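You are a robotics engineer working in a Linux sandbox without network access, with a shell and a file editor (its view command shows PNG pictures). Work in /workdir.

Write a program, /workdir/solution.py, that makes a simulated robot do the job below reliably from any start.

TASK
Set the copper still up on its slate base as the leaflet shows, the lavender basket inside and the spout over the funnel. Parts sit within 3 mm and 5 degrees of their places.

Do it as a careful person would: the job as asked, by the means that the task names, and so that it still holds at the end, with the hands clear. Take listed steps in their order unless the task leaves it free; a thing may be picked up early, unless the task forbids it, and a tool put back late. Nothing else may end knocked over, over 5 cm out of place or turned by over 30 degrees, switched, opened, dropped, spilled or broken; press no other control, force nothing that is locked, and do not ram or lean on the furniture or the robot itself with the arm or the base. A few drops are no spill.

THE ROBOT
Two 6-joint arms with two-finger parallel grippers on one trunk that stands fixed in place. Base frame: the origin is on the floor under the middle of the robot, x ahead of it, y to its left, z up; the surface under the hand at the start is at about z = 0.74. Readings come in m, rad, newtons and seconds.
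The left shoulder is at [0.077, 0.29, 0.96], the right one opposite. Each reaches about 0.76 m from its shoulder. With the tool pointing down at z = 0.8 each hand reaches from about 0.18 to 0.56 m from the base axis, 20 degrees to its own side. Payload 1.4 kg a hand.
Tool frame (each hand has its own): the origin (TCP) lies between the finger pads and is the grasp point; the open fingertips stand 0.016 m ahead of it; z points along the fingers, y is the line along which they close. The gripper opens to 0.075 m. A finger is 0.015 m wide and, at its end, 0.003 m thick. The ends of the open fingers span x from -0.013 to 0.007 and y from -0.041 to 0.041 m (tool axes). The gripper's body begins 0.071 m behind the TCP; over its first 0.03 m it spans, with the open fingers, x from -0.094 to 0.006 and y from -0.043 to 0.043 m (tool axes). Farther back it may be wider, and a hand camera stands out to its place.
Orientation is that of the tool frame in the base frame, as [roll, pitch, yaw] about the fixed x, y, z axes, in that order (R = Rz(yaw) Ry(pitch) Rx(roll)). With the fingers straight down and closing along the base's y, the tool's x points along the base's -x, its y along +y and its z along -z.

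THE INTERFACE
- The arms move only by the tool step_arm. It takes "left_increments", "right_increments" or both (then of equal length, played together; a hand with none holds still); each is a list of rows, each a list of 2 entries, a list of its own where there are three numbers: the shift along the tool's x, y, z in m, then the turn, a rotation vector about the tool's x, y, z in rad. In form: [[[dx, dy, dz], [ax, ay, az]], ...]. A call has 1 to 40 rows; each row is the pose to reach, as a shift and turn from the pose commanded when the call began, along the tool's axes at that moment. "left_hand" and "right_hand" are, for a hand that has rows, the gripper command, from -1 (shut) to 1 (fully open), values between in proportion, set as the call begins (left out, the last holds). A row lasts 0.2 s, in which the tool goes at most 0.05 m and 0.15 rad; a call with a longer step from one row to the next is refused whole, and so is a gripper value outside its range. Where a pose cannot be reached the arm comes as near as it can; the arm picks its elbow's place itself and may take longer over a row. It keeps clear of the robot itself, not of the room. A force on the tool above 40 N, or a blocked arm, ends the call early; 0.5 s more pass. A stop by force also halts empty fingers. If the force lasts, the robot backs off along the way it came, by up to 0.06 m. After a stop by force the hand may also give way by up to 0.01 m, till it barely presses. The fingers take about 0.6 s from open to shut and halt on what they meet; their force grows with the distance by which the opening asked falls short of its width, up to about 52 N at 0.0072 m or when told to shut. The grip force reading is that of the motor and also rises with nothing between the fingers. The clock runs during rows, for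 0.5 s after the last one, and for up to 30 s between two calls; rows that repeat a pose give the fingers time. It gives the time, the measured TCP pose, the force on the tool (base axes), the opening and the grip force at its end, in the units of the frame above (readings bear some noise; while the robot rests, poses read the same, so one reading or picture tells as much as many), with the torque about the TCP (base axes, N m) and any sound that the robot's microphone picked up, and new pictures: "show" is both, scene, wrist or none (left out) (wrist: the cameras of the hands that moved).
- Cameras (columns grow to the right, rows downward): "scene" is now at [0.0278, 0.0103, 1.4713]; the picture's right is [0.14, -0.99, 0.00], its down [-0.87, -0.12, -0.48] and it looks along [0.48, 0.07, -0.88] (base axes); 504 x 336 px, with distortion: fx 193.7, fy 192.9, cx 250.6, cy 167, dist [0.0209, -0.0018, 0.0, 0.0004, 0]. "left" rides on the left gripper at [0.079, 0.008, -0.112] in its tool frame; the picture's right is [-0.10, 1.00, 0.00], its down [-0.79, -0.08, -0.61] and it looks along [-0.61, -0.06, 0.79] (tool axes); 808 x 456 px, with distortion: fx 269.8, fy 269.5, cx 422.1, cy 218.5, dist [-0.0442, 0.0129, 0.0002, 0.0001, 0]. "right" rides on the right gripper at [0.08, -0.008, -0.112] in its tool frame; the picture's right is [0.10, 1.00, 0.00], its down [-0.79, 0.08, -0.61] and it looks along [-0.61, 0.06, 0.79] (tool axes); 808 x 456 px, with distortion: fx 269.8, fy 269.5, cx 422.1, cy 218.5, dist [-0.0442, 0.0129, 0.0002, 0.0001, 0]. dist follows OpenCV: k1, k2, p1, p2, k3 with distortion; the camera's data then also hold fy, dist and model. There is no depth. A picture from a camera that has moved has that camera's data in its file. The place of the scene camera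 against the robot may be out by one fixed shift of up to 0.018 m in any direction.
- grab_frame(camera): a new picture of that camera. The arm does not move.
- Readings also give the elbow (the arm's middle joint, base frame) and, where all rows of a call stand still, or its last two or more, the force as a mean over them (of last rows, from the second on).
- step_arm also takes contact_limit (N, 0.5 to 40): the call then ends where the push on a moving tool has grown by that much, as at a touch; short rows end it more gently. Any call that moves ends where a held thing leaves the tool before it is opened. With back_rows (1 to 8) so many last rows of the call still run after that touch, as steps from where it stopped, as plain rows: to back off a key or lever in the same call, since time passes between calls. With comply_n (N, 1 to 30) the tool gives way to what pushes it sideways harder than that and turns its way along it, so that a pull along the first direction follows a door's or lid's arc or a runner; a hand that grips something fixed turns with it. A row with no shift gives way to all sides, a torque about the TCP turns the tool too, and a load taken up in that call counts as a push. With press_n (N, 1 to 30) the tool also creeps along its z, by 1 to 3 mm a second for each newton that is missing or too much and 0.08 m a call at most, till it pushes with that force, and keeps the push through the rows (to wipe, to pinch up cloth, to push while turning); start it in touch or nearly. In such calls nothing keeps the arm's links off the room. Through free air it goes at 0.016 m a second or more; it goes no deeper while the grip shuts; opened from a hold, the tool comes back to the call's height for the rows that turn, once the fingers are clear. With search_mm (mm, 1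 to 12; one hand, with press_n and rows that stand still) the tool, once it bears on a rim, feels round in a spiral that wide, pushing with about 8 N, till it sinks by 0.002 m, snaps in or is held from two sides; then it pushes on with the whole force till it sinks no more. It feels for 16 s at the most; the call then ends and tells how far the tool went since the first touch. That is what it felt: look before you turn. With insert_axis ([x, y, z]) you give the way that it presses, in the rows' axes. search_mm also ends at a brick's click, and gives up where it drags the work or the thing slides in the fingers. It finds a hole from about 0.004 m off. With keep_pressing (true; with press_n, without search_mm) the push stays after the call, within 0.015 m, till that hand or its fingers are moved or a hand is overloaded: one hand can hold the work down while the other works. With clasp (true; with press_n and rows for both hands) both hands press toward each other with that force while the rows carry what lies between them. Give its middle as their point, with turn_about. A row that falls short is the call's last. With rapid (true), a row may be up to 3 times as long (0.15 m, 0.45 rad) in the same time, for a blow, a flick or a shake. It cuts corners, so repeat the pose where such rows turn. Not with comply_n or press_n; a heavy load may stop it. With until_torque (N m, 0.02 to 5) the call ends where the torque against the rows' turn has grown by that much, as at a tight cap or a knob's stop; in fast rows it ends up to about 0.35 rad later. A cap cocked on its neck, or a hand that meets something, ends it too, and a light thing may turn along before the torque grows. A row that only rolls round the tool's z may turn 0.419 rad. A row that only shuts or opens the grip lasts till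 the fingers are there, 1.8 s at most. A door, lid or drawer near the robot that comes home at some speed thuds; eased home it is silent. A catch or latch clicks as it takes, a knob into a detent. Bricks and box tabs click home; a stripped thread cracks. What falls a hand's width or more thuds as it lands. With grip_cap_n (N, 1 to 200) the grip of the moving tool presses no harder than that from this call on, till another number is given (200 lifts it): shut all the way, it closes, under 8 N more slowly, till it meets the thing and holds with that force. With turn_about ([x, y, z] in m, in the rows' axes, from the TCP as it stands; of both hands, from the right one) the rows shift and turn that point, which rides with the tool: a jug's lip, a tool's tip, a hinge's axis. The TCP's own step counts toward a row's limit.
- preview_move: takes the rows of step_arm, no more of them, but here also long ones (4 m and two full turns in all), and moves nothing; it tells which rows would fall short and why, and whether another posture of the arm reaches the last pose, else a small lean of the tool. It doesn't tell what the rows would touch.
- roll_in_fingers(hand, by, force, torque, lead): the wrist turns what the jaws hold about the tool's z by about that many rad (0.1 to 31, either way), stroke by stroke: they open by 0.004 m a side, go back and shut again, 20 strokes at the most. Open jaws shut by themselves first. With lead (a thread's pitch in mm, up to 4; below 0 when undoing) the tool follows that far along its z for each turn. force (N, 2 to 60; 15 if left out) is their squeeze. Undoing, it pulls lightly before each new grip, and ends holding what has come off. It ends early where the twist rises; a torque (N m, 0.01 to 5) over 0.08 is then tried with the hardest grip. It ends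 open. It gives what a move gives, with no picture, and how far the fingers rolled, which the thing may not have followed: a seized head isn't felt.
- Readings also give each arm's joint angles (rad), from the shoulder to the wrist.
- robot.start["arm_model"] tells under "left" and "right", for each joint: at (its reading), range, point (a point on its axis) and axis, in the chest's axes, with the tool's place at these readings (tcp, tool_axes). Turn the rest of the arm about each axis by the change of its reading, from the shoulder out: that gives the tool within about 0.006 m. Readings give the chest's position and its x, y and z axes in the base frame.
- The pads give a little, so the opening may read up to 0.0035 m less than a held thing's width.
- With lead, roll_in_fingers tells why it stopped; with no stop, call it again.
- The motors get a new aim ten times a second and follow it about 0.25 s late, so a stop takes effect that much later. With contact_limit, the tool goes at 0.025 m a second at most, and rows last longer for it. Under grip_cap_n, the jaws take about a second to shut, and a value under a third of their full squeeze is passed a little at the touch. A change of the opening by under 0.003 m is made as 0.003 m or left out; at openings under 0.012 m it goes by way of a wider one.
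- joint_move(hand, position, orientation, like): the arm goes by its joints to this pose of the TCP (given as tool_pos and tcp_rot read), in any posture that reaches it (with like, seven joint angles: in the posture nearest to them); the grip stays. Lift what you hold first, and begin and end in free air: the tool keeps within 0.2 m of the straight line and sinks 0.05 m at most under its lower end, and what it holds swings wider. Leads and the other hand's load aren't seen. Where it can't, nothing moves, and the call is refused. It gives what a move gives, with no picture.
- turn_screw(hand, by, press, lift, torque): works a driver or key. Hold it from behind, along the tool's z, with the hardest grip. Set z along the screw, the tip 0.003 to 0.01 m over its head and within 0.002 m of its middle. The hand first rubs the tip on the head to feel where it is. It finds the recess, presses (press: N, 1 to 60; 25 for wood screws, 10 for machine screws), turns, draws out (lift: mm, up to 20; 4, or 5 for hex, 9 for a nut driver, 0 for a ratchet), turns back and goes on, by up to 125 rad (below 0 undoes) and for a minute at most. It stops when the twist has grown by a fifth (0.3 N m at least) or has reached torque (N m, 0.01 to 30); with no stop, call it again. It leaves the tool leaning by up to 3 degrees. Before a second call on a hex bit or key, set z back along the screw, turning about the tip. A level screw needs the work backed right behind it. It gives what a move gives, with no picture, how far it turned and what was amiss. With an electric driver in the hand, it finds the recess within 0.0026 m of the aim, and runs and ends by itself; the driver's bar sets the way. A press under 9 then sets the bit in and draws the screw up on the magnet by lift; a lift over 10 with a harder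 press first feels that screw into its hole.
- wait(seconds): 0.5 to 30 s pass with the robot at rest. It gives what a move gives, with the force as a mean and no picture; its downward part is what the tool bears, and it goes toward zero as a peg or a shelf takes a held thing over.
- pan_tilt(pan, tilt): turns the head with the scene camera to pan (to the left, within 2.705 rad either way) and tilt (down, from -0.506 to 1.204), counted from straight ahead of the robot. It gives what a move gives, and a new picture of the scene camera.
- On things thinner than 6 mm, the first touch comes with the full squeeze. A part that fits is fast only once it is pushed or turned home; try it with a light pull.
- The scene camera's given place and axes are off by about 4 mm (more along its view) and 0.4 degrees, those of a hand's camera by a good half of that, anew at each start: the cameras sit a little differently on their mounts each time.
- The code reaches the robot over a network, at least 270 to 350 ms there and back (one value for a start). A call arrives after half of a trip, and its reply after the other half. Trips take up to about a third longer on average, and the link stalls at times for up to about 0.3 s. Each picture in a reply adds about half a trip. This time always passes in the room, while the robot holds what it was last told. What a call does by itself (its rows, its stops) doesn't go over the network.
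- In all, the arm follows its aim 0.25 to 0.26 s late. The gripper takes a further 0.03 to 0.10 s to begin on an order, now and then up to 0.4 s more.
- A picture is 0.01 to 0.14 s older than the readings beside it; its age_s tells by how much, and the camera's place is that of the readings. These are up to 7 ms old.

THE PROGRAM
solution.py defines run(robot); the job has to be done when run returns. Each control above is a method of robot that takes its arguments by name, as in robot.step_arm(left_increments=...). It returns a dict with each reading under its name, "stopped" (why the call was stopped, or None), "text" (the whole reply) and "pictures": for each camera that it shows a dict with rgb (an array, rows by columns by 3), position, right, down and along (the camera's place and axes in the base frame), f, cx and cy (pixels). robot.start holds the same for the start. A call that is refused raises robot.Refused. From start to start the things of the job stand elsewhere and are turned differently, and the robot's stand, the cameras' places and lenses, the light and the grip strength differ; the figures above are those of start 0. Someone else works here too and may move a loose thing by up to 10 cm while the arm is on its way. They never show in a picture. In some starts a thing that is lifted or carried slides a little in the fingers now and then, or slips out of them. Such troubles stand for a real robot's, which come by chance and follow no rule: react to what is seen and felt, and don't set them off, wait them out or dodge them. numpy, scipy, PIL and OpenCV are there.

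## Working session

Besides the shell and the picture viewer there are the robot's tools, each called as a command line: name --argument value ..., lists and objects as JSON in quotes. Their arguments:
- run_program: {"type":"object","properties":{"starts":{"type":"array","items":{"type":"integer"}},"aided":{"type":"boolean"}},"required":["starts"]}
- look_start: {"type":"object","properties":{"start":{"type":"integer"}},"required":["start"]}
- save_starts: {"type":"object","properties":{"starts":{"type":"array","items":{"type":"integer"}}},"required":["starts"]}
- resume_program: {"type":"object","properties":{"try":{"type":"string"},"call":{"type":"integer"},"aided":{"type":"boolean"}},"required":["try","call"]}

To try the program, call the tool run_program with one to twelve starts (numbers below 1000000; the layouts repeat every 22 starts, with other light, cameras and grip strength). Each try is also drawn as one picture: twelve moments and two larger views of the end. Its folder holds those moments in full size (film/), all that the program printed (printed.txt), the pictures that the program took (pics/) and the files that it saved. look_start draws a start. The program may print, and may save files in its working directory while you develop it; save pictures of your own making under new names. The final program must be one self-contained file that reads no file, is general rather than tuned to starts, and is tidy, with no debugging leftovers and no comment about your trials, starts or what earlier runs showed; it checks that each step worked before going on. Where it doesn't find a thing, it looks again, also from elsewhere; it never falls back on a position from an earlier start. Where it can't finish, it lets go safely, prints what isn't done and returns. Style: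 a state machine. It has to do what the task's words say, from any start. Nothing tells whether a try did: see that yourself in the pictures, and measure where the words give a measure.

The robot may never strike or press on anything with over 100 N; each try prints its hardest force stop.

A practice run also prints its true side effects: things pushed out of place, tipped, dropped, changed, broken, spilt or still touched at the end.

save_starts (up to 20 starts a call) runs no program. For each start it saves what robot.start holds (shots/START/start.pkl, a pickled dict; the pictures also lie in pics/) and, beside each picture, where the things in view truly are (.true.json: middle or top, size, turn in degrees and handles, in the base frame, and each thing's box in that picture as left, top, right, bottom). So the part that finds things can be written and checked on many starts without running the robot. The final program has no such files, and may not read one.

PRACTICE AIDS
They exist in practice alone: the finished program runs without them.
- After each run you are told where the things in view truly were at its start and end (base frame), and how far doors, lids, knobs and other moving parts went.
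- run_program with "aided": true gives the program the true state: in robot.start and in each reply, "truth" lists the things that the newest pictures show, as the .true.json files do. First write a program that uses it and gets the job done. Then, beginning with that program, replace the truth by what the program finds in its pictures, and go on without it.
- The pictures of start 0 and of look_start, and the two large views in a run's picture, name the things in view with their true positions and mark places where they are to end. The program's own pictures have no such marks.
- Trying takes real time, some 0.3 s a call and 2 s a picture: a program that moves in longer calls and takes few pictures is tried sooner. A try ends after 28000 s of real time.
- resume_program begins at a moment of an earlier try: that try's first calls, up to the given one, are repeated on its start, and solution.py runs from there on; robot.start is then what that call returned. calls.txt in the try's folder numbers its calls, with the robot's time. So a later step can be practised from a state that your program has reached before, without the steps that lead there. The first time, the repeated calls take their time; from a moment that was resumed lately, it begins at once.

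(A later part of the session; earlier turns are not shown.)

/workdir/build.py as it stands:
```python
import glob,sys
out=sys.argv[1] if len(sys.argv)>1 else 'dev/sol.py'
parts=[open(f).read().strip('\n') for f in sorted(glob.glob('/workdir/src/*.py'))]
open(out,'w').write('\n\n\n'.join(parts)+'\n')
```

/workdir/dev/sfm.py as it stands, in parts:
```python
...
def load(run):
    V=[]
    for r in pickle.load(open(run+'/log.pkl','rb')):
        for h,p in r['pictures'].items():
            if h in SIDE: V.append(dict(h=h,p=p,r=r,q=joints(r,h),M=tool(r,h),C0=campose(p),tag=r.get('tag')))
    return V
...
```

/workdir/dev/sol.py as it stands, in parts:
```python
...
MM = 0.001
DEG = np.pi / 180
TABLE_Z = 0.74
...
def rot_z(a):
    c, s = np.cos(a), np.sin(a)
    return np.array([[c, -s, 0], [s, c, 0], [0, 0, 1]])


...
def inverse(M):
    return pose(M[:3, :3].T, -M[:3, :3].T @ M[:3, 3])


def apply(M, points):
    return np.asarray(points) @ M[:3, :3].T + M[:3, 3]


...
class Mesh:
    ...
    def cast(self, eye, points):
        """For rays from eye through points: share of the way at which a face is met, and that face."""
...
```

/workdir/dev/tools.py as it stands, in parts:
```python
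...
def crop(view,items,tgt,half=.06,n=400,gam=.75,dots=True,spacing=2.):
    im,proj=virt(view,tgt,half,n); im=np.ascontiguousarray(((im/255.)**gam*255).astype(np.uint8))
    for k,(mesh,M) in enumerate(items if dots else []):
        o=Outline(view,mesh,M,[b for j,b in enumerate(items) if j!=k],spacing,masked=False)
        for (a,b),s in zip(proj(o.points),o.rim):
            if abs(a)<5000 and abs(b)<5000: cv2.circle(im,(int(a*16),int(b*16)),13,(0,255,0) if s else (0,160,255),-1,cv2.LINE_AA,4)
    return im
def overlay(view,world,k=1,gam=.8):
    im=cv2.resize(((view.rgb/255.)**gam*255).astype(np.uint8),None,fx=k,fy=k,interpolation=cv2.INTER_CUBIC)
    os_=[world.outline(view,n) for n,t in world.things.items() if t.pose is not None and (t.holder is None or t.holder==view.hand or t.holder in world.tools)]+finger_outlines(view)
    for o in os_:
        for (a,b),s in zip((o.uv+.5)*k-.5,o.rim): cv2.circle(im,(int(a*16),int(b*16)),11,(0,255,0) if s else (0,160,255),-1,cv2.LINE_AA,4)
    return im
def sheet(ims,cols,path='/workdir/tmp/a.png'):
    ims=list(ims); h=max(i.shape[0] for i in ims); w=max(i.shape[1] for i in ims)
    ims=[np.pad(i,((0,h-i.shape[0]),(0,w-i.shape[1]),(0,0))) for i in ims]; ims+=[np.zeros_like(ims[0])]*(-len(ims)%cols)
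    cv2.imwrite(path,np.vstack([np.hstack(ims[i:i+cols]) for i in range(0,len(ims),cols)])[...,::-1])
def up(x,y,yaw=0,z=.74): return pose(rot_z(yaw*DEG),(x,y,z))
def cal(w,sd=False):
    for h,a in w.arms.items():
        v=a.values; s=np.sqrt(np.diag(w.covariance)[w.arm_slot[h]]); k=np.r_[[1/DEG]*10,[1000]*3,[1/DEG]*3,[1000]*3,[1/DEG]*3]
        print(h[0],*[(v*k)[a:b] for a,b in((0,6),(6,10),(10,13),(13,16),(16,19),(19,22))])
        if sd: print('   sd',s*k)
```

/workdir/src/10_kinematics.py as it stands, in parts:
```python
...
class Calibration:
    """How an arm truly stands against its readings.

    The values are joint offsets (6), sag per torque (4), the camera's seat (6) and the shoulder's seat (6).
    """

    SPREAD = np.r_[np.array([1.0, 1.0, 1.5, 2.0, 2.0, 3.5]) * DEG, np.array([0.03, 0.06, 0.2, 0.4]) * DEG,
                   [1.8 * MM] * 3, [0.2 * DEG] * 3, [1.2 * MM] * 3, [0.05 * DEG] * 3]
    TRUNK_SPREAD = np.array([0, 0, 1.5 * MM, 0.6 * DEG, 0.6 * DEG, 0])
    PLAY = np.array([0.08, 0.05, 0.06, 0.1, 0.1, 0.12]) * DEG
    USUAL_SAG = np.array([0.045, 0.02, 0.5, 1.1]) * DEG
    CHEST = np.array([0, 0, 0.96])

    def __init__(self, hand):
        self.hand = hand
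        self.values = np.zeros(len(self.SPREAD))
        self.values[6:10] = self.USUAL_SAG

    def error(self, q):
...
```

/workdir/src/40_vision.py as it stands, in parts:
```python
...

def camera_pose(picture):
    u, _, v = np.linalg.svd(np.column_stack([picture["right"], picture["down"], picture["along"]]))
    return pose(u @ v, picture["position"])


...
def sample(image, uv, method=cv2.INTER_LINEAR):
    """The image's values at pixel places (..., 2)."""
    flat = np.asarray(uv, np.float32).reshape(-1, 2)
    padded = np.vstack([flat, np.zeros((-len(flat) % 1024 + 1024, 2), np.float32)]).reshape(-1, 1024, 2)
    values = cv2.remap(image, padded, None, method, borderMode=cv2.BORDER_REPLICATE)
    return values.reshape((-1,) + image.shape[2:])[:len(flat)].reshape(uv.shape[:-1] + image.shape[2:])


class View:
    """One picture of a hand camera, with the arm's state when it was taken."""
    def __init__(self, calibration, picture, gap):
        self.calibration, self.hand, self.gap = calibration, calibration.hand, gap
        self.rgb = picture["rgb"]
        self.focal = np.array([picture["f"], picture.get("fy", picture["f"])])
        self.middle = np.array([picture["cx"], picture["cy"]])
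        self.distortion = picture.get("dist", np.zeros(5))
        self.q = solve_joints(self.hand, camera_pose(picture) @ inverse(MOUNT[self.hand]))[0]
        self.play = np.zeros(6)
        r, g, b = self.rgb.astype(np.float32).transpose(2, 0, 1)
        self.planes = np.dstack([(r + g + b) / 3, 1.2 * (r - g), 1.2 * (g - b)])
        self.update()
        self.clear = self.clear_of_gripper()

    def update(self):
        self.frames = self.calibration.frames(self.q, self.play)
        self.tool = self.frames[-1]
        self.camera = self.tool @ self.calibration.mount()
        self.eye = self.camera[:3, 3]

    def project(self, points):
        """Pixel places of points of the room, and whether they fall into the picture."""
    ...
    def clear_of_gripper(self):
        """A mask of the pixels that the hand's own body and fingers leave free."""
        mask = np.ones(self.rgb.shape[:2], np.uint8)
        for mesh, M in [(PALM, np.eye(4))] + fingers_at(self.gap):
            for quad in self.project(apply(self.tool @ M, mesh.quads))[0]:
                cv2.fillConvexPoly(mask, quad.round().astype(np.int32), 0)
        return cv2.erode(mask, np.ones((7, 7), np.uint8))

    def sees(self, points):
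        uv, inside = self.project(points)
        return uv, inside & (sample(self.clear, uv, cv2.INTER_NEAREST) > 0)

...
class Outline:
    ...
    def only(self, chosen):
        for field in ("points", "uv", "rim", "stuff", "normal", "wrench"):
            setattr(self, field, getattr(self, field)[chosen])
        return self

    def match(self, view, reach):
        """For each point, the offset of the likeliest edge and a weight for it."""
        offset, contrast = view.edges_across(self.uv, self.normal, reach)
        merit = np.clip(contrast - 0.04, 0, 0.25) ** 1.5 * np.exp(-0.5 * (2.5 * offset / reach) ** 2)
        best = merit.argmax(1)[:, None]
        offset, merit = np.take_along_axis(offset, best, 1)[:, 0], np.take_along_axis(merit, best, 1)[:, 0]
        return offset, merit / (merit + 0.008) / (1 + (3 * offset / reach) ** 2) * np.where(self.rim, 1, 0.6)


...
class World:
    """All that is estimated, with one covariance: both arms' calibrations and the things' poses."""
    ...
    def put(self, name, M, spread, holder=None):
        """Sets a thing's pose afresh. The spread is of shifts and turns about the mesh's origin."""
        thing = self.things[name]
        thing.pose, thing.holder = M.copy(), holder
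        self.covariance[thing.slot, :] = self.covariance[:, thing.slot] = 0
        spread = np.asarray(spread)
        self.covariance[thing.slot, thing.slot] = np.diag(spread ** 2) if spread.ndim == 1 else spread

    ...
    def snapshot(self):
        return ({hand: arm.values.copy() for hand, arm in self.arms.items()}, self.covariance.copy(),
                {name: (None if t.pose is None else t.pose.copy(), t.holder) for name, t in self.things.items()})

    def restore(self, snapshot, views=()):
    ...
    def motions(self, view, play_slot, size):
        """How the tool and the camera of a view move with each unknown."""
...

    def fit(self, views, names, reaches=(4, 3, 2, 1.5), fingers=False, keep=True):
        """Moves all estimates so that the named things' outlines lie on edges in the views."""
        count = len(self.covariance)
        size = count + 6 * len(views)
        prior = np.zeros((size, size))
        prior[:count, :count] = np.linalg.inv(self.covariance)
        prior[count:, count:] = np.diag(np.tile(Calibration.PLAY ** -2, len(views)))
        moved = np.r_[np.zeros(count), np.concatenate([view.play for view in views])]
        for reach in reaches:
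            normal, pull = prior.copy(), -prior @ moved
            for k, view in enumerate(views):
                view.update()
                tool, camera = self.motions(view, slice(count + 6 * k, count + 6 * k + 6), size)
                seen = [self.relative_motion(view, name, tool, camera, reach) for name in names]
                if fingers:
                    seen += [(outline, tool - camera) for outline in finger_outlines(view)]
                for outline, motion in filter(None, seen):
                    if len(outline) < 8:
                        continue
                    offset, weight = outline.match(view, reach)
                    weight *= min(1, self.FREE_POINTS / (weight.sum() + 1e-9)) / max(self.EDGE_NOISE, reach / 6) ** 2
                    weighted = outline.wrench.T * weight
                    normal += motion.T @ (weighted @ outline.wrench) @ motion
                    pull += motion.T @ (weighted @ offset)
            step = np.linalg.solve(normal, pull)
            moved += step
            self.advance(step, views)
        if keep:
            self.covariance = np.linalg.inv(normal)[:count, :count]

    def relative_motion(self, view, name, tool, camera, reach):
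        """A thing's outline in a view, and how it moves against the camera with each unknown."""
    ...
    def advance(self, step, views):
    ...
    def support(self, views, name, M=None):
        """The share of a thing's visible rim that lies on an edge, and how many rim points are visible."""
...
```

View /workdir/tmp/a.png

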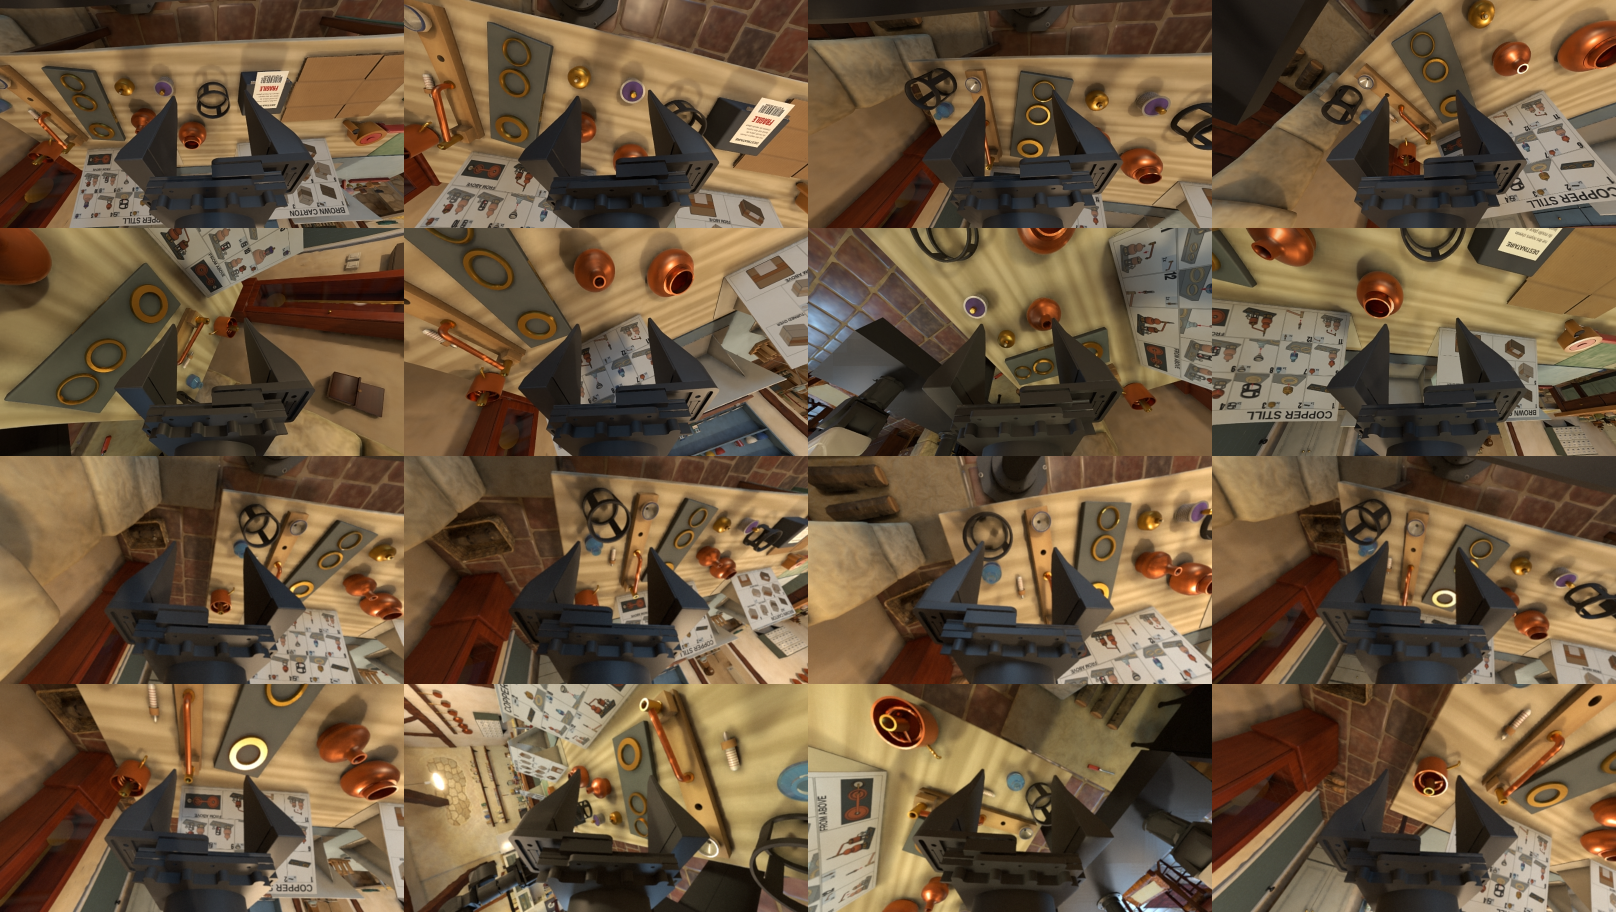

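View /workdir/start0/pics/000_scene.png

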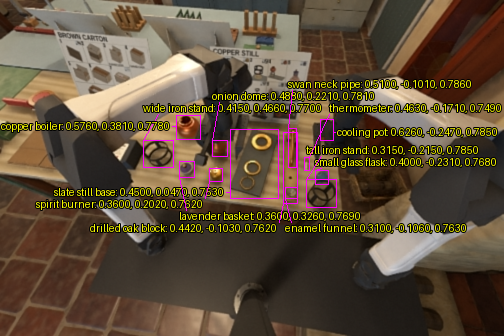

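```bash
cd /workdir && python - <<'E'
s=open('src/40_vision.py').read()
s=s.replace('''        r, g, b = self.rgb.astype(np.float32).transpose(2, 0, 1)
        self.planes = np.dstack([(r + g + b) / 3, 1.2 * (r - g), 1.2 * (g - b)])
        self.update()
        self.clear = self.clear_of_gripper()
''','''        r, g, b = self.rgb.astype(np.float32).transpose(2, 0, 1)
        self.planes = np.dstack([(r + g + b) / 3, 1.2 * (r - g), 1.2 * (g - b)])
        self.update()
        self.clear = self.clear_of_gripper()
        self.distances = self.edge_distances()
''')
s=s.replace('''    def sees(self, points):''','''    def edge_distances(self):
        """One picture below the other for each bearing: quarter pixels to the nearest edge of that bearing."""
        smooth = cv2.GaussianBlur(self.planes, (0, 0), 0.8)
        du, dv = (cv2.Sobel(smooth, cv2.CV_32F, k, 1 - k) / 8 for k in (1, 0))
        uu, vv, uv = (du * du).sum(2), (dv * dv).sum(2), (du * dv).sum(2)
        bearing = np.arctan2(2 * uv, uu - vv) / 2
        strength = 1000 * np.sqrt(uu + vv) / (smooth[..., 0] + 30)
        edges = cv2.Canny(*((strength * f(bearing)).astype(np.int16) for f in (np.cos, np.sin)), 30, 55, L2gradient=True)
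        edges = (edges > 0) & (self.clear > 0)
        steps = bearing / np.pi * BEARINGS
        others = [~edges | (np.abs((steps - k + BEARINGS / 2) % BEARINGS - BEARINGS / 2) > 0.9) for k in range(BEARINGS)]
        distances = [cv2.distanceTransform(mask.astype(np.uint8), cv2.DIST_L2, 3) for mask in others]
        return np.minimum(4 * np.vstack(distances), 255).astype(np.uint8)

    def distance_to_edge(self, uv, normal):
        rows = self.rgb.shape[0]
        bearing = np.round(np.arctan2(normal[:, 1], normal[:, 0]) / np.pi * BEARINGS) % BEARINGS
        places = np.stack([uv[..., 0], np.clip(uv[..., 1], 0, rows - 1) + np.float32(rows * bearing)], -1)
        return sample(self.distances, places, cv2.INTER_NEAREST) / np.float32(4)

    def sees(self, points):''')
s=s.replace('''def camera_pose(picture):''','''BEARINGS = 8


def camera_pose(picture):''')
s=s.replace('''    def match(self, view, reach):''','''    def flow(self, view):
        """How the pixels move with each part of a twist."""
        ways = [np.broadcast_to(axis, self.points.shape) for axis in (X, Y, Z)]
        ways += [np.cross(axis, self.points) for axis in (X, Y, Z)]
        return np.stack([(view.project(self.points + 1e-4 * way)[0] - self.uv) / 1e-4 for way in ways], -1)

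    def match(self, view, reach):''')
s=s.replace('''    def fit(self, views, names, reaches=(4, 3, 2, 1.5), fingers=False, keep=True):''','''    def search(self, views, names):
        """A coarse step for all estimates: tries many within their spread and keeps the best on the edges."""
        count = len(self.covariance)
        root, seen = np.linalg.cholesky(self.covariance), []
        for view in views:
            view.update()
            tool, camera = self.motions(view, slice(count, count + 6), count + 6)
            for outline, motion in filter(None, (self.relative_motion(view, n, tool, camera, 3) for n in names)):
                if len(outline) >= 8:
                    seen.append((view, outline, motion[:, :count] @ root))
        if not seen:
            return np.zeros(count)
        total = sum(len(outline) for _, outline, _ in seen)
        seen = [(view, outline.only(slice(None, None, total // 400 + 1)), motion) for view, outline, motion in seen]
        flows = [outline.flow(view) @ motion for view, outline, motion in seen]
        stacked = np.concatenate(flows).reshape(-1, count)
        power, ways = np.linalg.eigh(stacked.T @ stacked / (len(stacked) / 2))
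        ways, pixels = ways[:, power > 0.3], np.sqrt(power[power > 0.3])
        if not len(pixels):
            return np.zeros(count)
        flows = [np.float32(flow @ ways).reshape(-1, len(pixels)).T for flow in flows]
        random = np.random.default_rng(0)
        tries = random.normal(0, 1.3, (int(np.clip(20 * np.prod(np.maximum(pixels / 2, 1)), 300, 4000)), len(pixels)))
        blur = max(2.0, pixels.max() / 3)
        while True:
            score = -0.004 * (tries ** 2).sum(1)
            for (view, outline, _), flow in zip(seen, flows):
                uv = np.float32(outline.uv) + (np.float32(tries) @ flow).reshape(len(tries), -1, 2)
                near = 1 / (1 + (view.distance_to_edge(uv, outline.normal) / blur) ** 2)
                score += near @ np.where(outline.rim, 1, 0.6) / (len(stacked) / 2)
            best = tries[np.argsort(-score)[:max(5, len(tries) // 40)]]
            if blur < 1.2:
                return root @ ways @ best[0]
            blur *= 0.75
            tries = np.vstack([best, np.repeat(best, 24, 0)])
            tries[len(best):] += random.normal(0, 1, tries[len(best):].shape) * np.minimum(0.7, 0.8 * blur / pixels)

    def fit(self, views, names, reaches=(4, 3, 2, 1.5), fingers=False, keep=True, search=False):''')
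s=s.replace('''        for reach in reaches:
            normal, pull''','''        if search:
            step = np.r_[self.search(views, names), np.zeros(size - count)]
            moved += step
            self.advance(step, views)
        for reach in reaches:
            normal, pull''')
open('src/40_vision.py','w').write(s)
E
python build.py
cat >> dev/tools.py <<'E'
NAMES={'slate still base':'base','spirit burner':'burner','wide iron stand':'wide stand','copper boiler':'boiler','lavender basket':'basket','onion dome':'dome','small glass flask':'flask','enamel funnel':'funnel','tall iron stand':'tall stand','cooling pot':'pot','swan neck pipe':'pipe','thermometer':'thermometer','drilled oak block':'block','leaflet':'leaflet','label feeder':'feeder'}
SETS={int(p.split('start')[1].split('/')[0]):p for p in glob.glob('/workdir/runs/00[78]_start*/survey.pkl')}
def truth(n):
    T={}
    for f in glob.glob(f'/workdir/shots/{n if n<40 else n%22}/pics/*.true.json'):
        d=json.load(open(f))
        for t in (d if isinstance(d,list) else d.get('things',d.get('truth'))):
            if t['name'] in NAMES: T.setdefault(NAMES[t['name']],t)
    return T
def true_pose(name,t):
    c=np.array(t['centre']); yaw=t['yaw']
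    if 'stand' in name: yaw+=45
    if name=='pot': c=c-0.017*rot_z(yaw*DEG)[:,0]
    return up(c[0],c[1],yaw)
def survey(n,w):
    S=pickle.load(open(SETS[n],'rb'))
    return [View(w.arms[s['h']],s['r']['pictures'][s['h']],s['r'][s['h']+'_finger_gap']) for s in S]
E
cat > tmp/boot.py <<'E'
from tools import *
for n in map(int,sys.argv[1:]):
    t0=time.time(); w=World(); V=survey(n,w); T=truth(n); t1=time.time()
    M=true_pose('base',T['base']); M=up(M[0,3]+.008,M[1,3]-.008,T['base']['yaw']+2)
    w.put('base',M,[.012,.012,.0005,.001,.001,3*DEG])
    vis=[len(w.outline(v,'base')) for v in V]
    out=[]
    for k in np.argsort(vis)[::-1]:
        if vis[k]<60: continue
        snap=w.snapshot()
        w.fit([V[k]],['base'],search=True)
        s=w.support([V[k]],'base'); out.append('%d:%.2f/%d'%(k,*s))
        if s[0]<.5: w.restore(snap,[V[k]])
    print(n,'%.1f %.1f'%(t1-t0,time.time()-t1),*out); cal(w)
    if len(sys.argv)==2: sheet([cv2.resize(overlay(v,w),None,fx=.6,fy=.6,interpolation=cv2.INTER_AREA) for v in V],4)
E
./py tmp/boot.py 0 2 4 6 8 11 13 15 17 19 21 31
```

```text
0 2.3 0.9 4:0.96/490 1:0.96/374 5:0.95/350 3:0.97/379 12:0.90/297 13:0.96/305 2:0.97/273 0:0.99/247 10:0.93/281 8:0.95/247 9:0.96/226 11:0.92/225 15:0.90/178 6:0.99/174 14:0.69/68 7:0.92/36
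l [-1.47  0.3  -1.1  -2.56  0.19  2.36] [0.03 0.   0.42 1.34] [-0.54  2.28  0.63] [-0.12  0.11 -0.05] [-0.35 -0.03 -2.74] [ 0.18 -0.27 -0.  ]
r [-0.76 -0.45  0.08  0.13  2.46  0.2 ] [0.04 0.03 0.54 1.33] [-3.92  0.36 -0.5 ] [-0.25 -0.38 -0.  ] [ 0.35  0.04 -2.5 ] [ 0.21 -0.3   0.  ]
2 2.0 0.9 4:0.96/526 5:0.96/358 1:0.99/342 3:0.97/363 13:0.98/293 12:0.98/288 6:0.99/286 10:0.99/267 0:1.00/243 8:0.98/238 9:0.98/210 2:0.99/211 15:0.91/160 11:0.98/195 7:0.98/96 14:0.67/78
l [ 0.71 -0.17 -0.61 -0.27 -1.85  0.62] [0.04 0.03 0.38 1.35] [-0.43 -1.6  -1.82] [-0.07  0.21  0.04] [ 0.47 -1.17 -2.53] [ 0.18 -0.37 -0.  ]
r [ 1.92 -0.04 -0.91 -3.48  1.48 -2.65] [0.04 0.02 0.48 1.24] [-0.7  -0.1   1.36] [-0.04 -0.02 -0.01] [-0.47  0.99 -1.7 ] [ 0.26 -0.33  0.  ]
4 2.3 1.0 4:0.95/500 5:0.98/360 1:0.97/353 12:0.96/339 13:0.99/351 3:0.98/327 0:0.98/232 15:1.00/227 8:1.00/213 6:0.99/212 10:0.99/233 2:0.99/199 9:0.99/175 11:0.97/119 14:0.79/111 7:0.95/81
l [-0.52  0.54 -0.42  0.52  0.48  1.27] [0.04 0.02 0.36 1.32] [-1.7   1.14  0.67] [-0.14 -0.05 -0.03] [-0.12  0.84 -3.94] [ 0.17 -0.74  0.  ]
r [-0.74  0.56 -0.49  2.77 -0.02  0.55] [0.04 0.03 0.62 1.32] [ 1.05  0.23 -1.77] [ 0.19  0.1  -0.01] [ 0.25 -0.87 -3.88] [ 0.18 -0.72 -0.  ]
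6 2.3 0.9 12:0.95/387 15:0.95/357 13:0.90/369 9:0.99/334 5:0.97/275 8:0.98/274 4:0.93/268 11:0.99/276 10:0.95/330 2:0.95/263 1:0.96/213 14:0.91/240 3:0.92/234 0:0.87/168
l [ 0.77  0.59 -0.59 -2.07  0.39 -2.23] [0.04 0.02 0.48 1.24] [ 0.99  0.29 -1.49] [ 0.12 -0.31 -0.01] [ 0.22  0.87 -2.03] [ 0.25 -1.1   0.  ]
r [ 0.86  0.6  -0.73 -3.84  1.06  1.66] [0.04 0.02 0.43 1.18] [-4.12 -1.41  5.12] [-0.18 -0.11  0.05] [-0.32 -0.98 -3.56] [ 0.27 -1.06 -0.  ]
8 2.2 0.8 13:0.92/415 10:0.88/434 9:0.95/383 12:0.90/294 3:0.93/318 8:0.95/319 1:0.96/253 5:0.97/223 15:0.91/162 2:0.98/344 11:0.96/293 4:0.93/240 0:0.98/175 14:0.89/186 6:1.00/65
l [ 0.12  0.39 -0.69  0.05 -0.7  -5.27] [0.03 0.03 0.4  1.29] [ 2.35 -1.4  -0.11] [0.06 0.04 0.02] [ 0.1   2.53 -3.31] [ 0.21 -0.69  0.  ]
r [ 0.21  0.68 -0.83 -0.19  0.15  7.12] [0.03 0.02 0.44 1.06] [-0.99 -0.35  2.57] [-0.09  0.14  0.03] [-0.06 -2.63 -3.78] [ 0.21 -0.68 -0.  ]
11 2.2 0.9 3:0.91/449 1:0.91/422 5:0.92/409 2:0.94/335 10:0.93/308 12:0.10/305 6:0.96/305 0:0.95/258 4:0.94/280 9:0.92/249 8:0.90/239 11:0.86/202 13:0.91/290 15:0.93/138
l [-0.66  0.38 -0.24  3.76  0.86  0.78] [0.05 0.04 0.48 1.33] [-0.28  1.01  0.17] [-0.1  -0.17 -0.02] [-0.03  0.51 -3.23] [-0.16 -0.72 -0.  ]
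r [-0.62  0.45 -0.01  5.02  0.69 -2.38] [0.04 0.03 0.57 1.26] [ 1.3   0.78 -0.35] [-0.07  0.01 -0.03] [ 0.28 -0.52 -3.67] [-0.17 -0.73 -0.  ]
13 2.3 1.0 12:0.85/485 5:0.94/458 3:0.97/390 13:0.88/372 4:0.87/355 1:0.98/315 15:0.94/284 10:0.89/254 9:0.93/245 8:0.94/226 11:0.97/245 0:0.99/235 2:0.96/169 6:0.98/131
l [ 0.46  0.56 -0.84  1.68  1.75 -0.49] [0.04 0.03 0.37 1.29] [0.11 2.79 1.92] [-0.19 -0.09 -0.08] [ 0.16  0.2  -3.68] [ 0.03 -0.61  0.  ]
r [ 0.09  0.46 -0.65  1.19  0.34 -3.99] [0.03 0.02 0.54 1.16] [ 0.6  -1.12  0.59] [0.13 0.03 0.02] [-0.04 -0.26 -3.6 ] [ 0.04 -0.59 -0.  ]
15 2.1 0.6 3:0.99/425 10:0.88/395 11:0.95/385 1:0.98/391 9:0.96/334 2:0.99/356 8:0.96/293 0:0.98/254 5:0.95/266 4:0.94/222 13:0.94/196 6:1.00/151 15:0.86/91 12:0.92/110 14:0.96/45
l [-0.86  0.39 -0.78  1.65 -1.26  3.94] [0.04 0.02 0.5  1.36] [ 1.76  1.15 -2.43] [ 0.02 -0.08 -0.02] [-0.1  -0.61 -2.16] [-0.17 -0.56 -0.  ]
r [-0.47  0.43 -0.87  3.27  0.46  2.9 ] [0.03 0.03 0.72 1.39] [ 0.89 -0.12  0.12] [-0.06 -0.01  0.01] [ 0.25  0.53 -3.9 ] [-0.14 -0.55  0.  ]
17 2.2 0.9 13:0.96/362 3:0.97/353 5:0.96/382 12:0.83/419 1:0.97/364 10:0.85/341 9:0.94/306 11:0.95/295 4:0.97/293 8:0.94/266 15:0.87/276 2:0.99/267 0:0.99/239 6:1.00/114 14:0.93/84
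l [ 0.23  0.54 -0.4   3.31 -0.64 -1.04] [0.04 0.04 0.39 1.32] [-1.28  0.37  1.44] [-0.11  0.15 -0.01] [ 0.12  1.05 -4.24] [ 0.07 -0.57  0.  ]
r [-0.42  0.58 -1.08  3.38 -2.13 -0.8 ] [0.05 0.03 0.62 1.4 ] [ 3.76 -1.   -3.15] [ 0.18 -0.08  0.02] [ 0.07 -1.15 -4.46] [ 0.02 -0.58 -0.  ]
19 2.2 1.0 12:0.97/474 13:0.97/443 5:0.96/397 4:0.93/317 1:0.97/339 3:0.96/348 15:0.94/291 10:0.94/299 9:0.98/293 11:0.97/270 8:1.00/256 0:0.97/218 2:0.97/221 6:0.97/89 14:1.00/74
l [-0.52  0.5  -0.98 -0.94  0.6  -1.05] [0.04 0.02 0.38 1.27] [-0.22 -1.07  0.32] [ 0.03 -0.29  0.02] [-0.15  0.63 -2.8 ] [ 0.19 -0.52  0.  ]
r [-0.61  0.26 -0.65  1.06  0.84  2.9 ] [0.02 0.03 0.48 1.4 ] [-0.09 -0.71 -0.28] [0.18 0.1  0.03] [ 0.2  -0.64 -3.51] [ 0.2  -0.49 -0.  ]
21 2.2 1.0 12:0.95/502 5:0.95/443 13:0.95/385 4:0.90/409 3:0.98/375 15:0.97/288 1:0.97/237 9:0.96/195 0:0.96/209 8:0.98/223 10:0.98/199 11:0.97/148 6:0.95/146 7:0.97/102 2:0.98/126 14:0.70/27
l [-0.93  0.23 -0.34 -1.23  2.15  1.39] [0.04 0.02 0.5  1.19] [-0.89 -0.25  0.86] [ 0.09 -0.01  0.01] [-0.36  1.79 -2.66] [-0.03 -0.83  0.  ]
r [-1.49  0.68 -0.35  3.09  0.64  5.07] [0.05 0.04 0.72 1.25] [ 0.83  1.65 -3.94] [ 0.05 -0.3  -0.03] [ 0.45 -1.76 -2.68] [-0.09 -0.83 -0.  ]
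31 1.9 0.6 12:0.89/513 13:0.96/434 5:0.96/402 4:0.95/316 1:0.97/328 3:0.94/332 15:0.95/329 10:0.95/291 9:0.97/287 11:0.95/256 0:0.95/221 8:0.97/206 2:0.98/223 6:0.97/78 14:0.98/57
l [-0.78  0.37 -0.54 -0.15  0.01  0.08] [0.05 0.03 0.5  1.37] [ 2.24  1.56 -3.34] [ 0.02 -0.26 -0.04] [-0.23  0.95 -2.41] [ 0.06 -1.08  0.  ]
r [-0.85  0.95 -0.66  1.71 -0.71 -1.6 ] [0.03 0.03 0.51 1.21] [0.54 0.15 2.86] [ 0.04 -0.11 -0.01] [ 0.31 -0.97 -4.63] [ 0.08 -1.04 -0.  ]
```

```bash
cd /workdir && python - <<'E'
s=open('src/10_kinematics.py').read()
a=s.index('    SPREAD = np.r_'); b=s.index('    CHEST =')
s=s[:a]+'''    USUAL = np.r_[np.array([0, 0.45, -0.65, 0.5, 0, 0, 0.04, 0.025, 0.48, 1.29]) * DEG, [0] * 8, -3.3 * MM, 0, -0.65 * DEG, 0]
    SPREAD = np.r_[np.array([1.0, 0.5, 0.7, 2.7, 1.8, 3.7, 0.03, 0.04, 0.17, 0.25]) * DEG,
                   [2.2 * MM] * 3, [0.2 * DEG] * 3, [1.2 * MM] * 3, [0.05 * DEG] * 3]
    TRUNK_SPREAD = np.array([0, 0, 1.5 * MM, 0.35 * DEG, 0.45 * DEG, 0])
    PLAY = np.array([0.08, 0.05, 0.06, 0.1, 0.1, 0.12]) * DEG
'''+s[b:]
s=s.replace('''        self.values = np.zeros(len(self.SPREAD))
        self.values[6:10] = self.USUAL_SAG
''','''        self.values = self.USUAL.copy()
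''')
open('src/10_kinematics.py','w').write(s)
s=open('src/40_vision.py').read()
s=s.replace('''        self.distances = self.edge_distances()
''','''        self.distances = self.edge_distances()
        self.tones = self.tones_against_table()
''')
s=s.replace('''    def edge_distances(self):''','''    def tones_against_table(self):
        """Brightness, redness and blueness as logarithms, with the table top's own at zero."""
        r, g, b = np.log(cv2.GaussianBlur(self.rgb, (0, 0), 0.6).astype(np.float32) + 8).transpose(2, 0, 1)
        tones = np.dstack([(r + g + b) / 3, r - g, b - g])
        spots = np.mgrid[0.18:0.62:0.008, -0.25:0.55:0.008, TABLE_Z:1].reshape(3, -1).T
        uv, seen = self.sees(spots)
        table = sample(tones, uv[seen]) if seen.sum() > 100 else tones[self.clear > 0][::50]
        low, high = np.percentile(table[:, 0], (45, 90))
        return tones - np.median(table[(table[:, 0] >= low) & (table[:, 0] <= high)], 0)

    def edge_distances(self):''')
open('src/40_vision.py','w').write(s)
E
python build.py
cat > tmp/boot2.py <<'E'
from tools import *
out={}; stats={}
for n in sorted(SETS):
    w=World(); V=survey(n,w); T=truth(n)
    w.put('base',true_pose('base',T['base']),[.002,.002,.0003,.001,.001,.5*DEG])
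    vis=[len(w.outline(v,'base')) for v in V]
    for k in np.argsort(vis)[::-1]:
        if vis[k]<100: continue
        snap=w.snapshot(); w.fit([V[k]],['base'],search=True,fingers=False)
        if w.support([V[k]],'base')[0]<.6: w.restore(snap,[V[k]]); print('bad',n,k)
    names=['burner','wide stand','boiler','basket','dome','flask','tall stand','pot','block']
    for m in names:
        if T[m]['tilt']>3: print('tilted',n,m); continue
        w.put(m,true_pose(m,T[m]),[.002,.002,.0003,.002,.002,2*DEG])
    for m in names: w.fit(V,[m],search=True)
    print(n,*['%s %.2f'%(m[:4],w.support(V,m)[0]) for m in names])
    print('   ',*['%s'%((w.things[m].pose-true_pose(m,T[m]))[:3,3]*1000).round(0).astype(int) for m in names])
    out[n]=(w.snapshot(),[v.play.copy() for v in V])
    for v in V:
        items=[(t.mesh,t.pose) for t in w.things.values() if t.pose is not None]
        for m,t in w.things.items():
            if t.pose is None: continue
            me=t.mesh; f=np.random.choice(len(me.area),150,p=me.area/me.area.sum()); a,b=np.random.uniform(.15,.85,(2,150,1)); Q=me.quads[f]
            P=apply(t.pose,(Q[:,0]*(1-a)+Q[:,1]*a)*(1-b)+(Q[:,3]*(1-a)+Q[:,2]*a)*b); uv,ok=v.sees(P)
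            for o,M in items: ok&=o.cast(apply(inverse(M),v.eye),apply(inverse(M),P))[0]>.998
            c=sample(v.tones,uv)
            for st in set(me.stuff[f]): stats.setdefault((m,st),[]).append(c[ok&(me.stuff[f]==st)])
        P=np.c_[np.random.uniform(.18,.62,400),np.random.uniform(-.2,.4,400),np.full(400,.74)]; uv,ok=v.sees(P)
        for o,M in items: ok&=o.cast(apply(inverse(M),v.eye),apply(inverse(M),P))[0]>.998
        stats.setdefault(('table','table'),[]).append(sample(v.tones,uv)[ok])
pickle.dump(out,open('tmp/fits.pkl','wb')); stats={k:np.concatenate(v) for k,v in stats.items()}; pickle.dump(stats,open('tmp/tones.pkl','wb'))
for k,c in sorted(stats.items(),key=lambda a:a[0][1]):
    if len(c)>30: print(k,len(c),*np.percentile(c,[10,50,90],axis=0).T)
E
time ./py tmp/boot2.py
```

```text
0 burn 0.89 wide 0.81 boil 0.78 bask 0.77 dome 0.86 flas 0.79 tall 0.86 pot 0.81 bloc 0.76
    [3 1 0] [5 1 0] [6 1 0] [4 2 0] [3 0 0] [ 1 -2  0] [ 0 -1  0] [ 1 -4  0] [ 1 -2  0]
2 burn 0.94 wide 0.85 boil 0.85 bask 0.85 dome 0.89 flas 0.88 tall 0.92 pot 0.89 bloc 0.83
    [1 1 0] [1 1 0] [1 4 0] [2 2 0] [1 2 0] [6 0 0] [5 0 0] [6 1 0] [4 1 0]
4 burn 0.93 wide 0.90 boil 0.88 bask 0.89 dome 0.95 flas 0.83 tall 0.93 pot 0.87 bloc 0.95
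    [0 1 0] [0 1 0] [1 1 0] [-2  1  0] [-1  1  0] [-3 -3  0] [-3 -1  0] [-2 -3  0] [-2 -1  0]
6 burn 0.86 wide 0.82 boil 0.87 bask 0.78 dome 0.86 flas 0.80 tall 0.87 pot 0.84 bloc 0.94
    [4 0 0] [5 2 0] [6 2 0] [5 0 0] [5 0 0] [ 5 -1  0] [ 5 -2  0] [ 6 -1  0] [ 4 -1  0]
8 burn 0.85 wide 0.87 boil 0.87 bask 0.78 dome 0.88 flas 0.79 tall 0.85 pot 0.83 bloc 0.86
    [0 0 0] [1 2 0] [2 2 0] [1 1 0] [2 2 0] [1 0 0] [1 0 0] [ 1 -1  0] [0 0 0]
bad 11 12
11 burn 0.75 wide 0.81 boil 0.80 bask 0.78 dome 0.75 flas 0.75 tall 0.75 pot 0.71 bloc 0.79
    [-4 -1  0] [-4  1  0] [-3  0  0] [-3  1  0] [-5  0  0] [-6 -3  0] [-8 -2  0] [-6 -4  0] [-6 -3  0]
13 burn 0.87 wide 0.79 boil 0.73 bask 0.76 dome 0.74 flas 0.70 tall 0.82 pot 0.79 bloc 0.85
    [-1  2  0] [-2  1  0] [-1  1  0] [-2  0  0] [-1  0  0] [ 0 -2  0] [-1 -3  0] [ 1 -2  0] [-1 -2  0]
15 burn 0.92 wide 0.91 boil 0.85 bask 0.81 dome 0.85 flas 0.75 tall 0.87 pot 0.86 bloc 0.91
    [-1  2  0] [0 2 0] [-1  1  0] [-2 -1  0] [-1  1  0] [-3 -1  0] [-4 -1  0] [-3 -2  0] [-3 -1  0]
17 burn 0.92 wide 0.89 boil 0.76 bask 0.84 dome 0.88 flas 0.65 tall 0.87 pot 0.82 bloc 0.83
    [-5  1  0] [-4  2  0] [-3  2  0] [-3  2  0] [-3  1  0] [-3 -1  0] [-3 -1  0] [-3 -1  0] [-4 -1  0]
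19 burn 0.91 wide 0.88 boil 0.89 bask 0.87 dome 0.93 flas 0.89 tall 0.89 pot 0.84 bloc 0.88
    [1 0 0] [2 1 0] [2 1 0] [2 0 0] [ 1 -1  0] [ 0 -1  0] [ 0 -2  0] [ 0 -2  0] [ 0 -1  0]
21 burn 0.88 wide 0.88 boil 0.85 bask 0.82 dome 0.88 flas 0.66 tall 0.90 pot 0.78 bloc 0.93
    [1 1 0] [2 1 0] [3 0 0] [0 1 0] [ 2 -1  0] [-2 -3  0] [-3 -1  0] [-2 -4  0] [-3 -2  0]
31 burn 0.85 wide 0.79 boil 0.88 bask 0.71 dome 0.86 flas 0.82 tall 0.87 pot 0.78 bloc 0.80
    [1 1 0] [0 1 0] [1 1 0] [ 1 -1  0] [1 0 0] [-1 -2  0] [-1 -2  0] [ 0 -2  0] [-1 -1  0]
('base', np.str_('brass')) 1748 [-1.19 -0.71 -0.02] [0.01 0.15 0.24] [-0.81 -0.55 -0.21]
('burner', np.str_('brass')) 7679 [-1.01 -0.66 -0.07] [0.07 0.19 0.26] [-0.95 -0.62 -0.22]
('basket', np.str_('brass')) 635 [-1.08 -0.66 -0.02] [0.05 0.19 0.29] [-0.65 -0.15  0.36]
('pot', np.str_('brass')) 553 [-1.6  -1.15 -0.38] [0.1  0.41 0.76] [-0.77 -0.52 -0.22]
('boiler', np.str_('copper')) 5518 [-1.06 -0.67 -0.13] [0.17 0.47 0.59] [-0.6  -0.31 -0.04]
('dome', np.str_('copper')) 5860 [-1.1  -0.71 -0.16] [0.18 0.45 0.57] [-0.56 -0.3  -0.02]
('pot', np.str_('copper')) 2504 [-1.1  -0.81 -0.39] [0.18 0.5  0.58] [-0.61 -0.41 -0.08]
('flask', np.str_('glass')) 3493 [-0.52 -0.36 -0.15] [-0.47 -0.3  -0.07] [0.15 0.38 0.49]
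('block', np.str_('hole')) 142 [-2.03 -1.05 -0.38] [0.1  0.18 0.41] [-0.7  -0.24  0.03]
('boiler', np.str_('inside')) 653 [-2.15 -1.86 -1.19] [0.65 1.13 1.42] [-0.43 -0.16  0.16]
('dome', np.str_('inside')) 120 [-2.14 -1.33 -0.39] [0.15 0.62 1.04] [-0.46 -0.2   0.19]
('flask', np.str_('inside')) 378 [-0.5  -0.36 -0.15] [-0.42 -0.34 -0.24] [0.29 0.4  0.48]
('pot', np.str_('inside')) 1084 [-2.14 -1.65 -0.63] [0.39 0.89 1.32] [-0.6  -0.23  0.14]
('wide stand', np.str_('iron')) 5637 [-1.63 -1.16 -0.59] [-0.08 -0.01  0.05] [-0.04  0.07  0.22]
('tall stand', np.str_('iron')) 5217 [-1.66 -1.22 -0.76] [-0.06 -0.    0.05] [-0.03  0.07  0.2 ]
('basket', np.str_('lavender')) 2114 [-0.81 -0.48 -0.31] [0.1  0.13 0.16] [0.58 0.67 0.72]
('flask', np.str_('navy')) 1483 [-0.94 -0.55 -0.3 ] [-0.27 -0.2  -0.07] [0.19 0.43 0.53]
('block', np.str_('oak')) 7733 [-0.92 -0.26  0.09] [0.08 0.12 0.2 ] [-0.3  -0.17 -0.1 ]
('base', np.str_('slate')) 6297 [-0.82 -0.44 -0.28] [-0.13 -0.11 -0.02] [0.01 0.17 0.19]
('basket', np.str_('steel')) 4250 [-0.73 -0.38  0.03] [-0.07 -0.02  0.02] [0.04 0.13 0.25]
('table', 'table') 30781 [-0.74 -0.02  0.2 ] [-0.02 -0.    0.08] [-0.03  0.01  0.06]
('burner', np.str_('white')) 187 [-0.56 -0.18  0.2 ] [-0.04  0.03  0.1 ] [-0.29 -0.05  0.08]
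real	1m11.043s
user	1m10.685s
sys	0m1.049s
```

```bash
cd /workdir && cat >> dev/tools.py <<'E'
def fitted(n,path='/workdir/tmp/fits.pkl'):
    w=World(); V=survey(n,w); snap,play=pickle.load(open(path,'rb'))[n]; w.restore(snap)
    for v,p in zip(V,play): v.play[:]=p; v.update()
    return w,V
def bestviews(V,p,k=3):
    p=np.array(p,float); ok=[v for v in V if v.sees(p+np.array([[0,0,0],[.03,0,0],[-.03,0,0],[0,.03,0],[0,-.03,0]]))[1].all()]
    return sorted(ok,key=lambda v:np.linalg.norm(v.eye-p))[:k]
E
cat > tmp/v.py <<'E'
from tools import *
ims=[]
for n in (13,15,17,4):
    w,V=fitted(n); T=truth(n); print(n,[(m,T[m]['centre'],T[m]['size'],T[m]['yaw'],T[m]['tilt'],T[m]['foot_top_z']) for m in ('pipe','funnel','thermometer')])
    for m,h,k in (('pipe',.1,3),('funnel',.04,2),('thermometer',.045,1)):
        B=bestviews(V,T[m]['centre'],k)
        ims+=[crop(v,[],T[m]['centre'],h,260) for v in B]+[np.zeros((260,260,3),np.uint8)]*(k-len(B))
sheet(ims,6)
E
./py tmp/v.py
```

```text
13 [('pipe', [0.57, -0.158, 0.759], [0.161, 0.021, 0.078], 80.0, 59, [0.724, 0.794]), ('funnel', [0.315, -0.128, 0.753], [0.042, 0.042, 0.034], -30.0, 56, [0.719, 0.787]), ('thermometer', [0.582, -0.045, 0.749], [0.019, 0.019, 0.062], -40.0, 96, [0.734, 0.763])]
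15 [('pipe', [0.47, -0.147, 0.759], [0.161, 0.021, 0.078], 115.0, 59, [0.724, 0.794]), ('funnel', [0.236, -0.087, 0.757], [0.042, 0.042, 0.034], -91.0, 0, [0.74, 0.774]), ('thermometer', [0.212, -0.024, 0.749], [0.019, 0.019, 0.062], -79.0, 96, [0.734, 0.763])]
17 [('pipe', [0.465, -0.197, 0.777], [0.161, 0.021, 0.078], 173.0, 2, [0.735, 0.818]), ('funnel', [0.304, -0.025, 0.757], [0.042, 0.042, 0.034], -178.0, 0, [0.74, 0.774]), ('thermometer', [0.236, 0.06, 0.749], [0.019, 0.019, 0.062], -55.0, 96, [0.734, 0.763])]
4 [('pipe', [0.471, -0.188, 0.75], [0.161, 0.021, 0.078], -169.0, 91, [0.739, 0.762]), ('funnel', [0.337, -0.065, 0.753], [0.042, 0.042, 0.034], -175.0, 57, [0.72, 0.785]), ('thermometer', [0.36, -0.301, 0.749], [0.019, 0.019, 0.062], 14.0, 96, [0.736, 0.762])]
```

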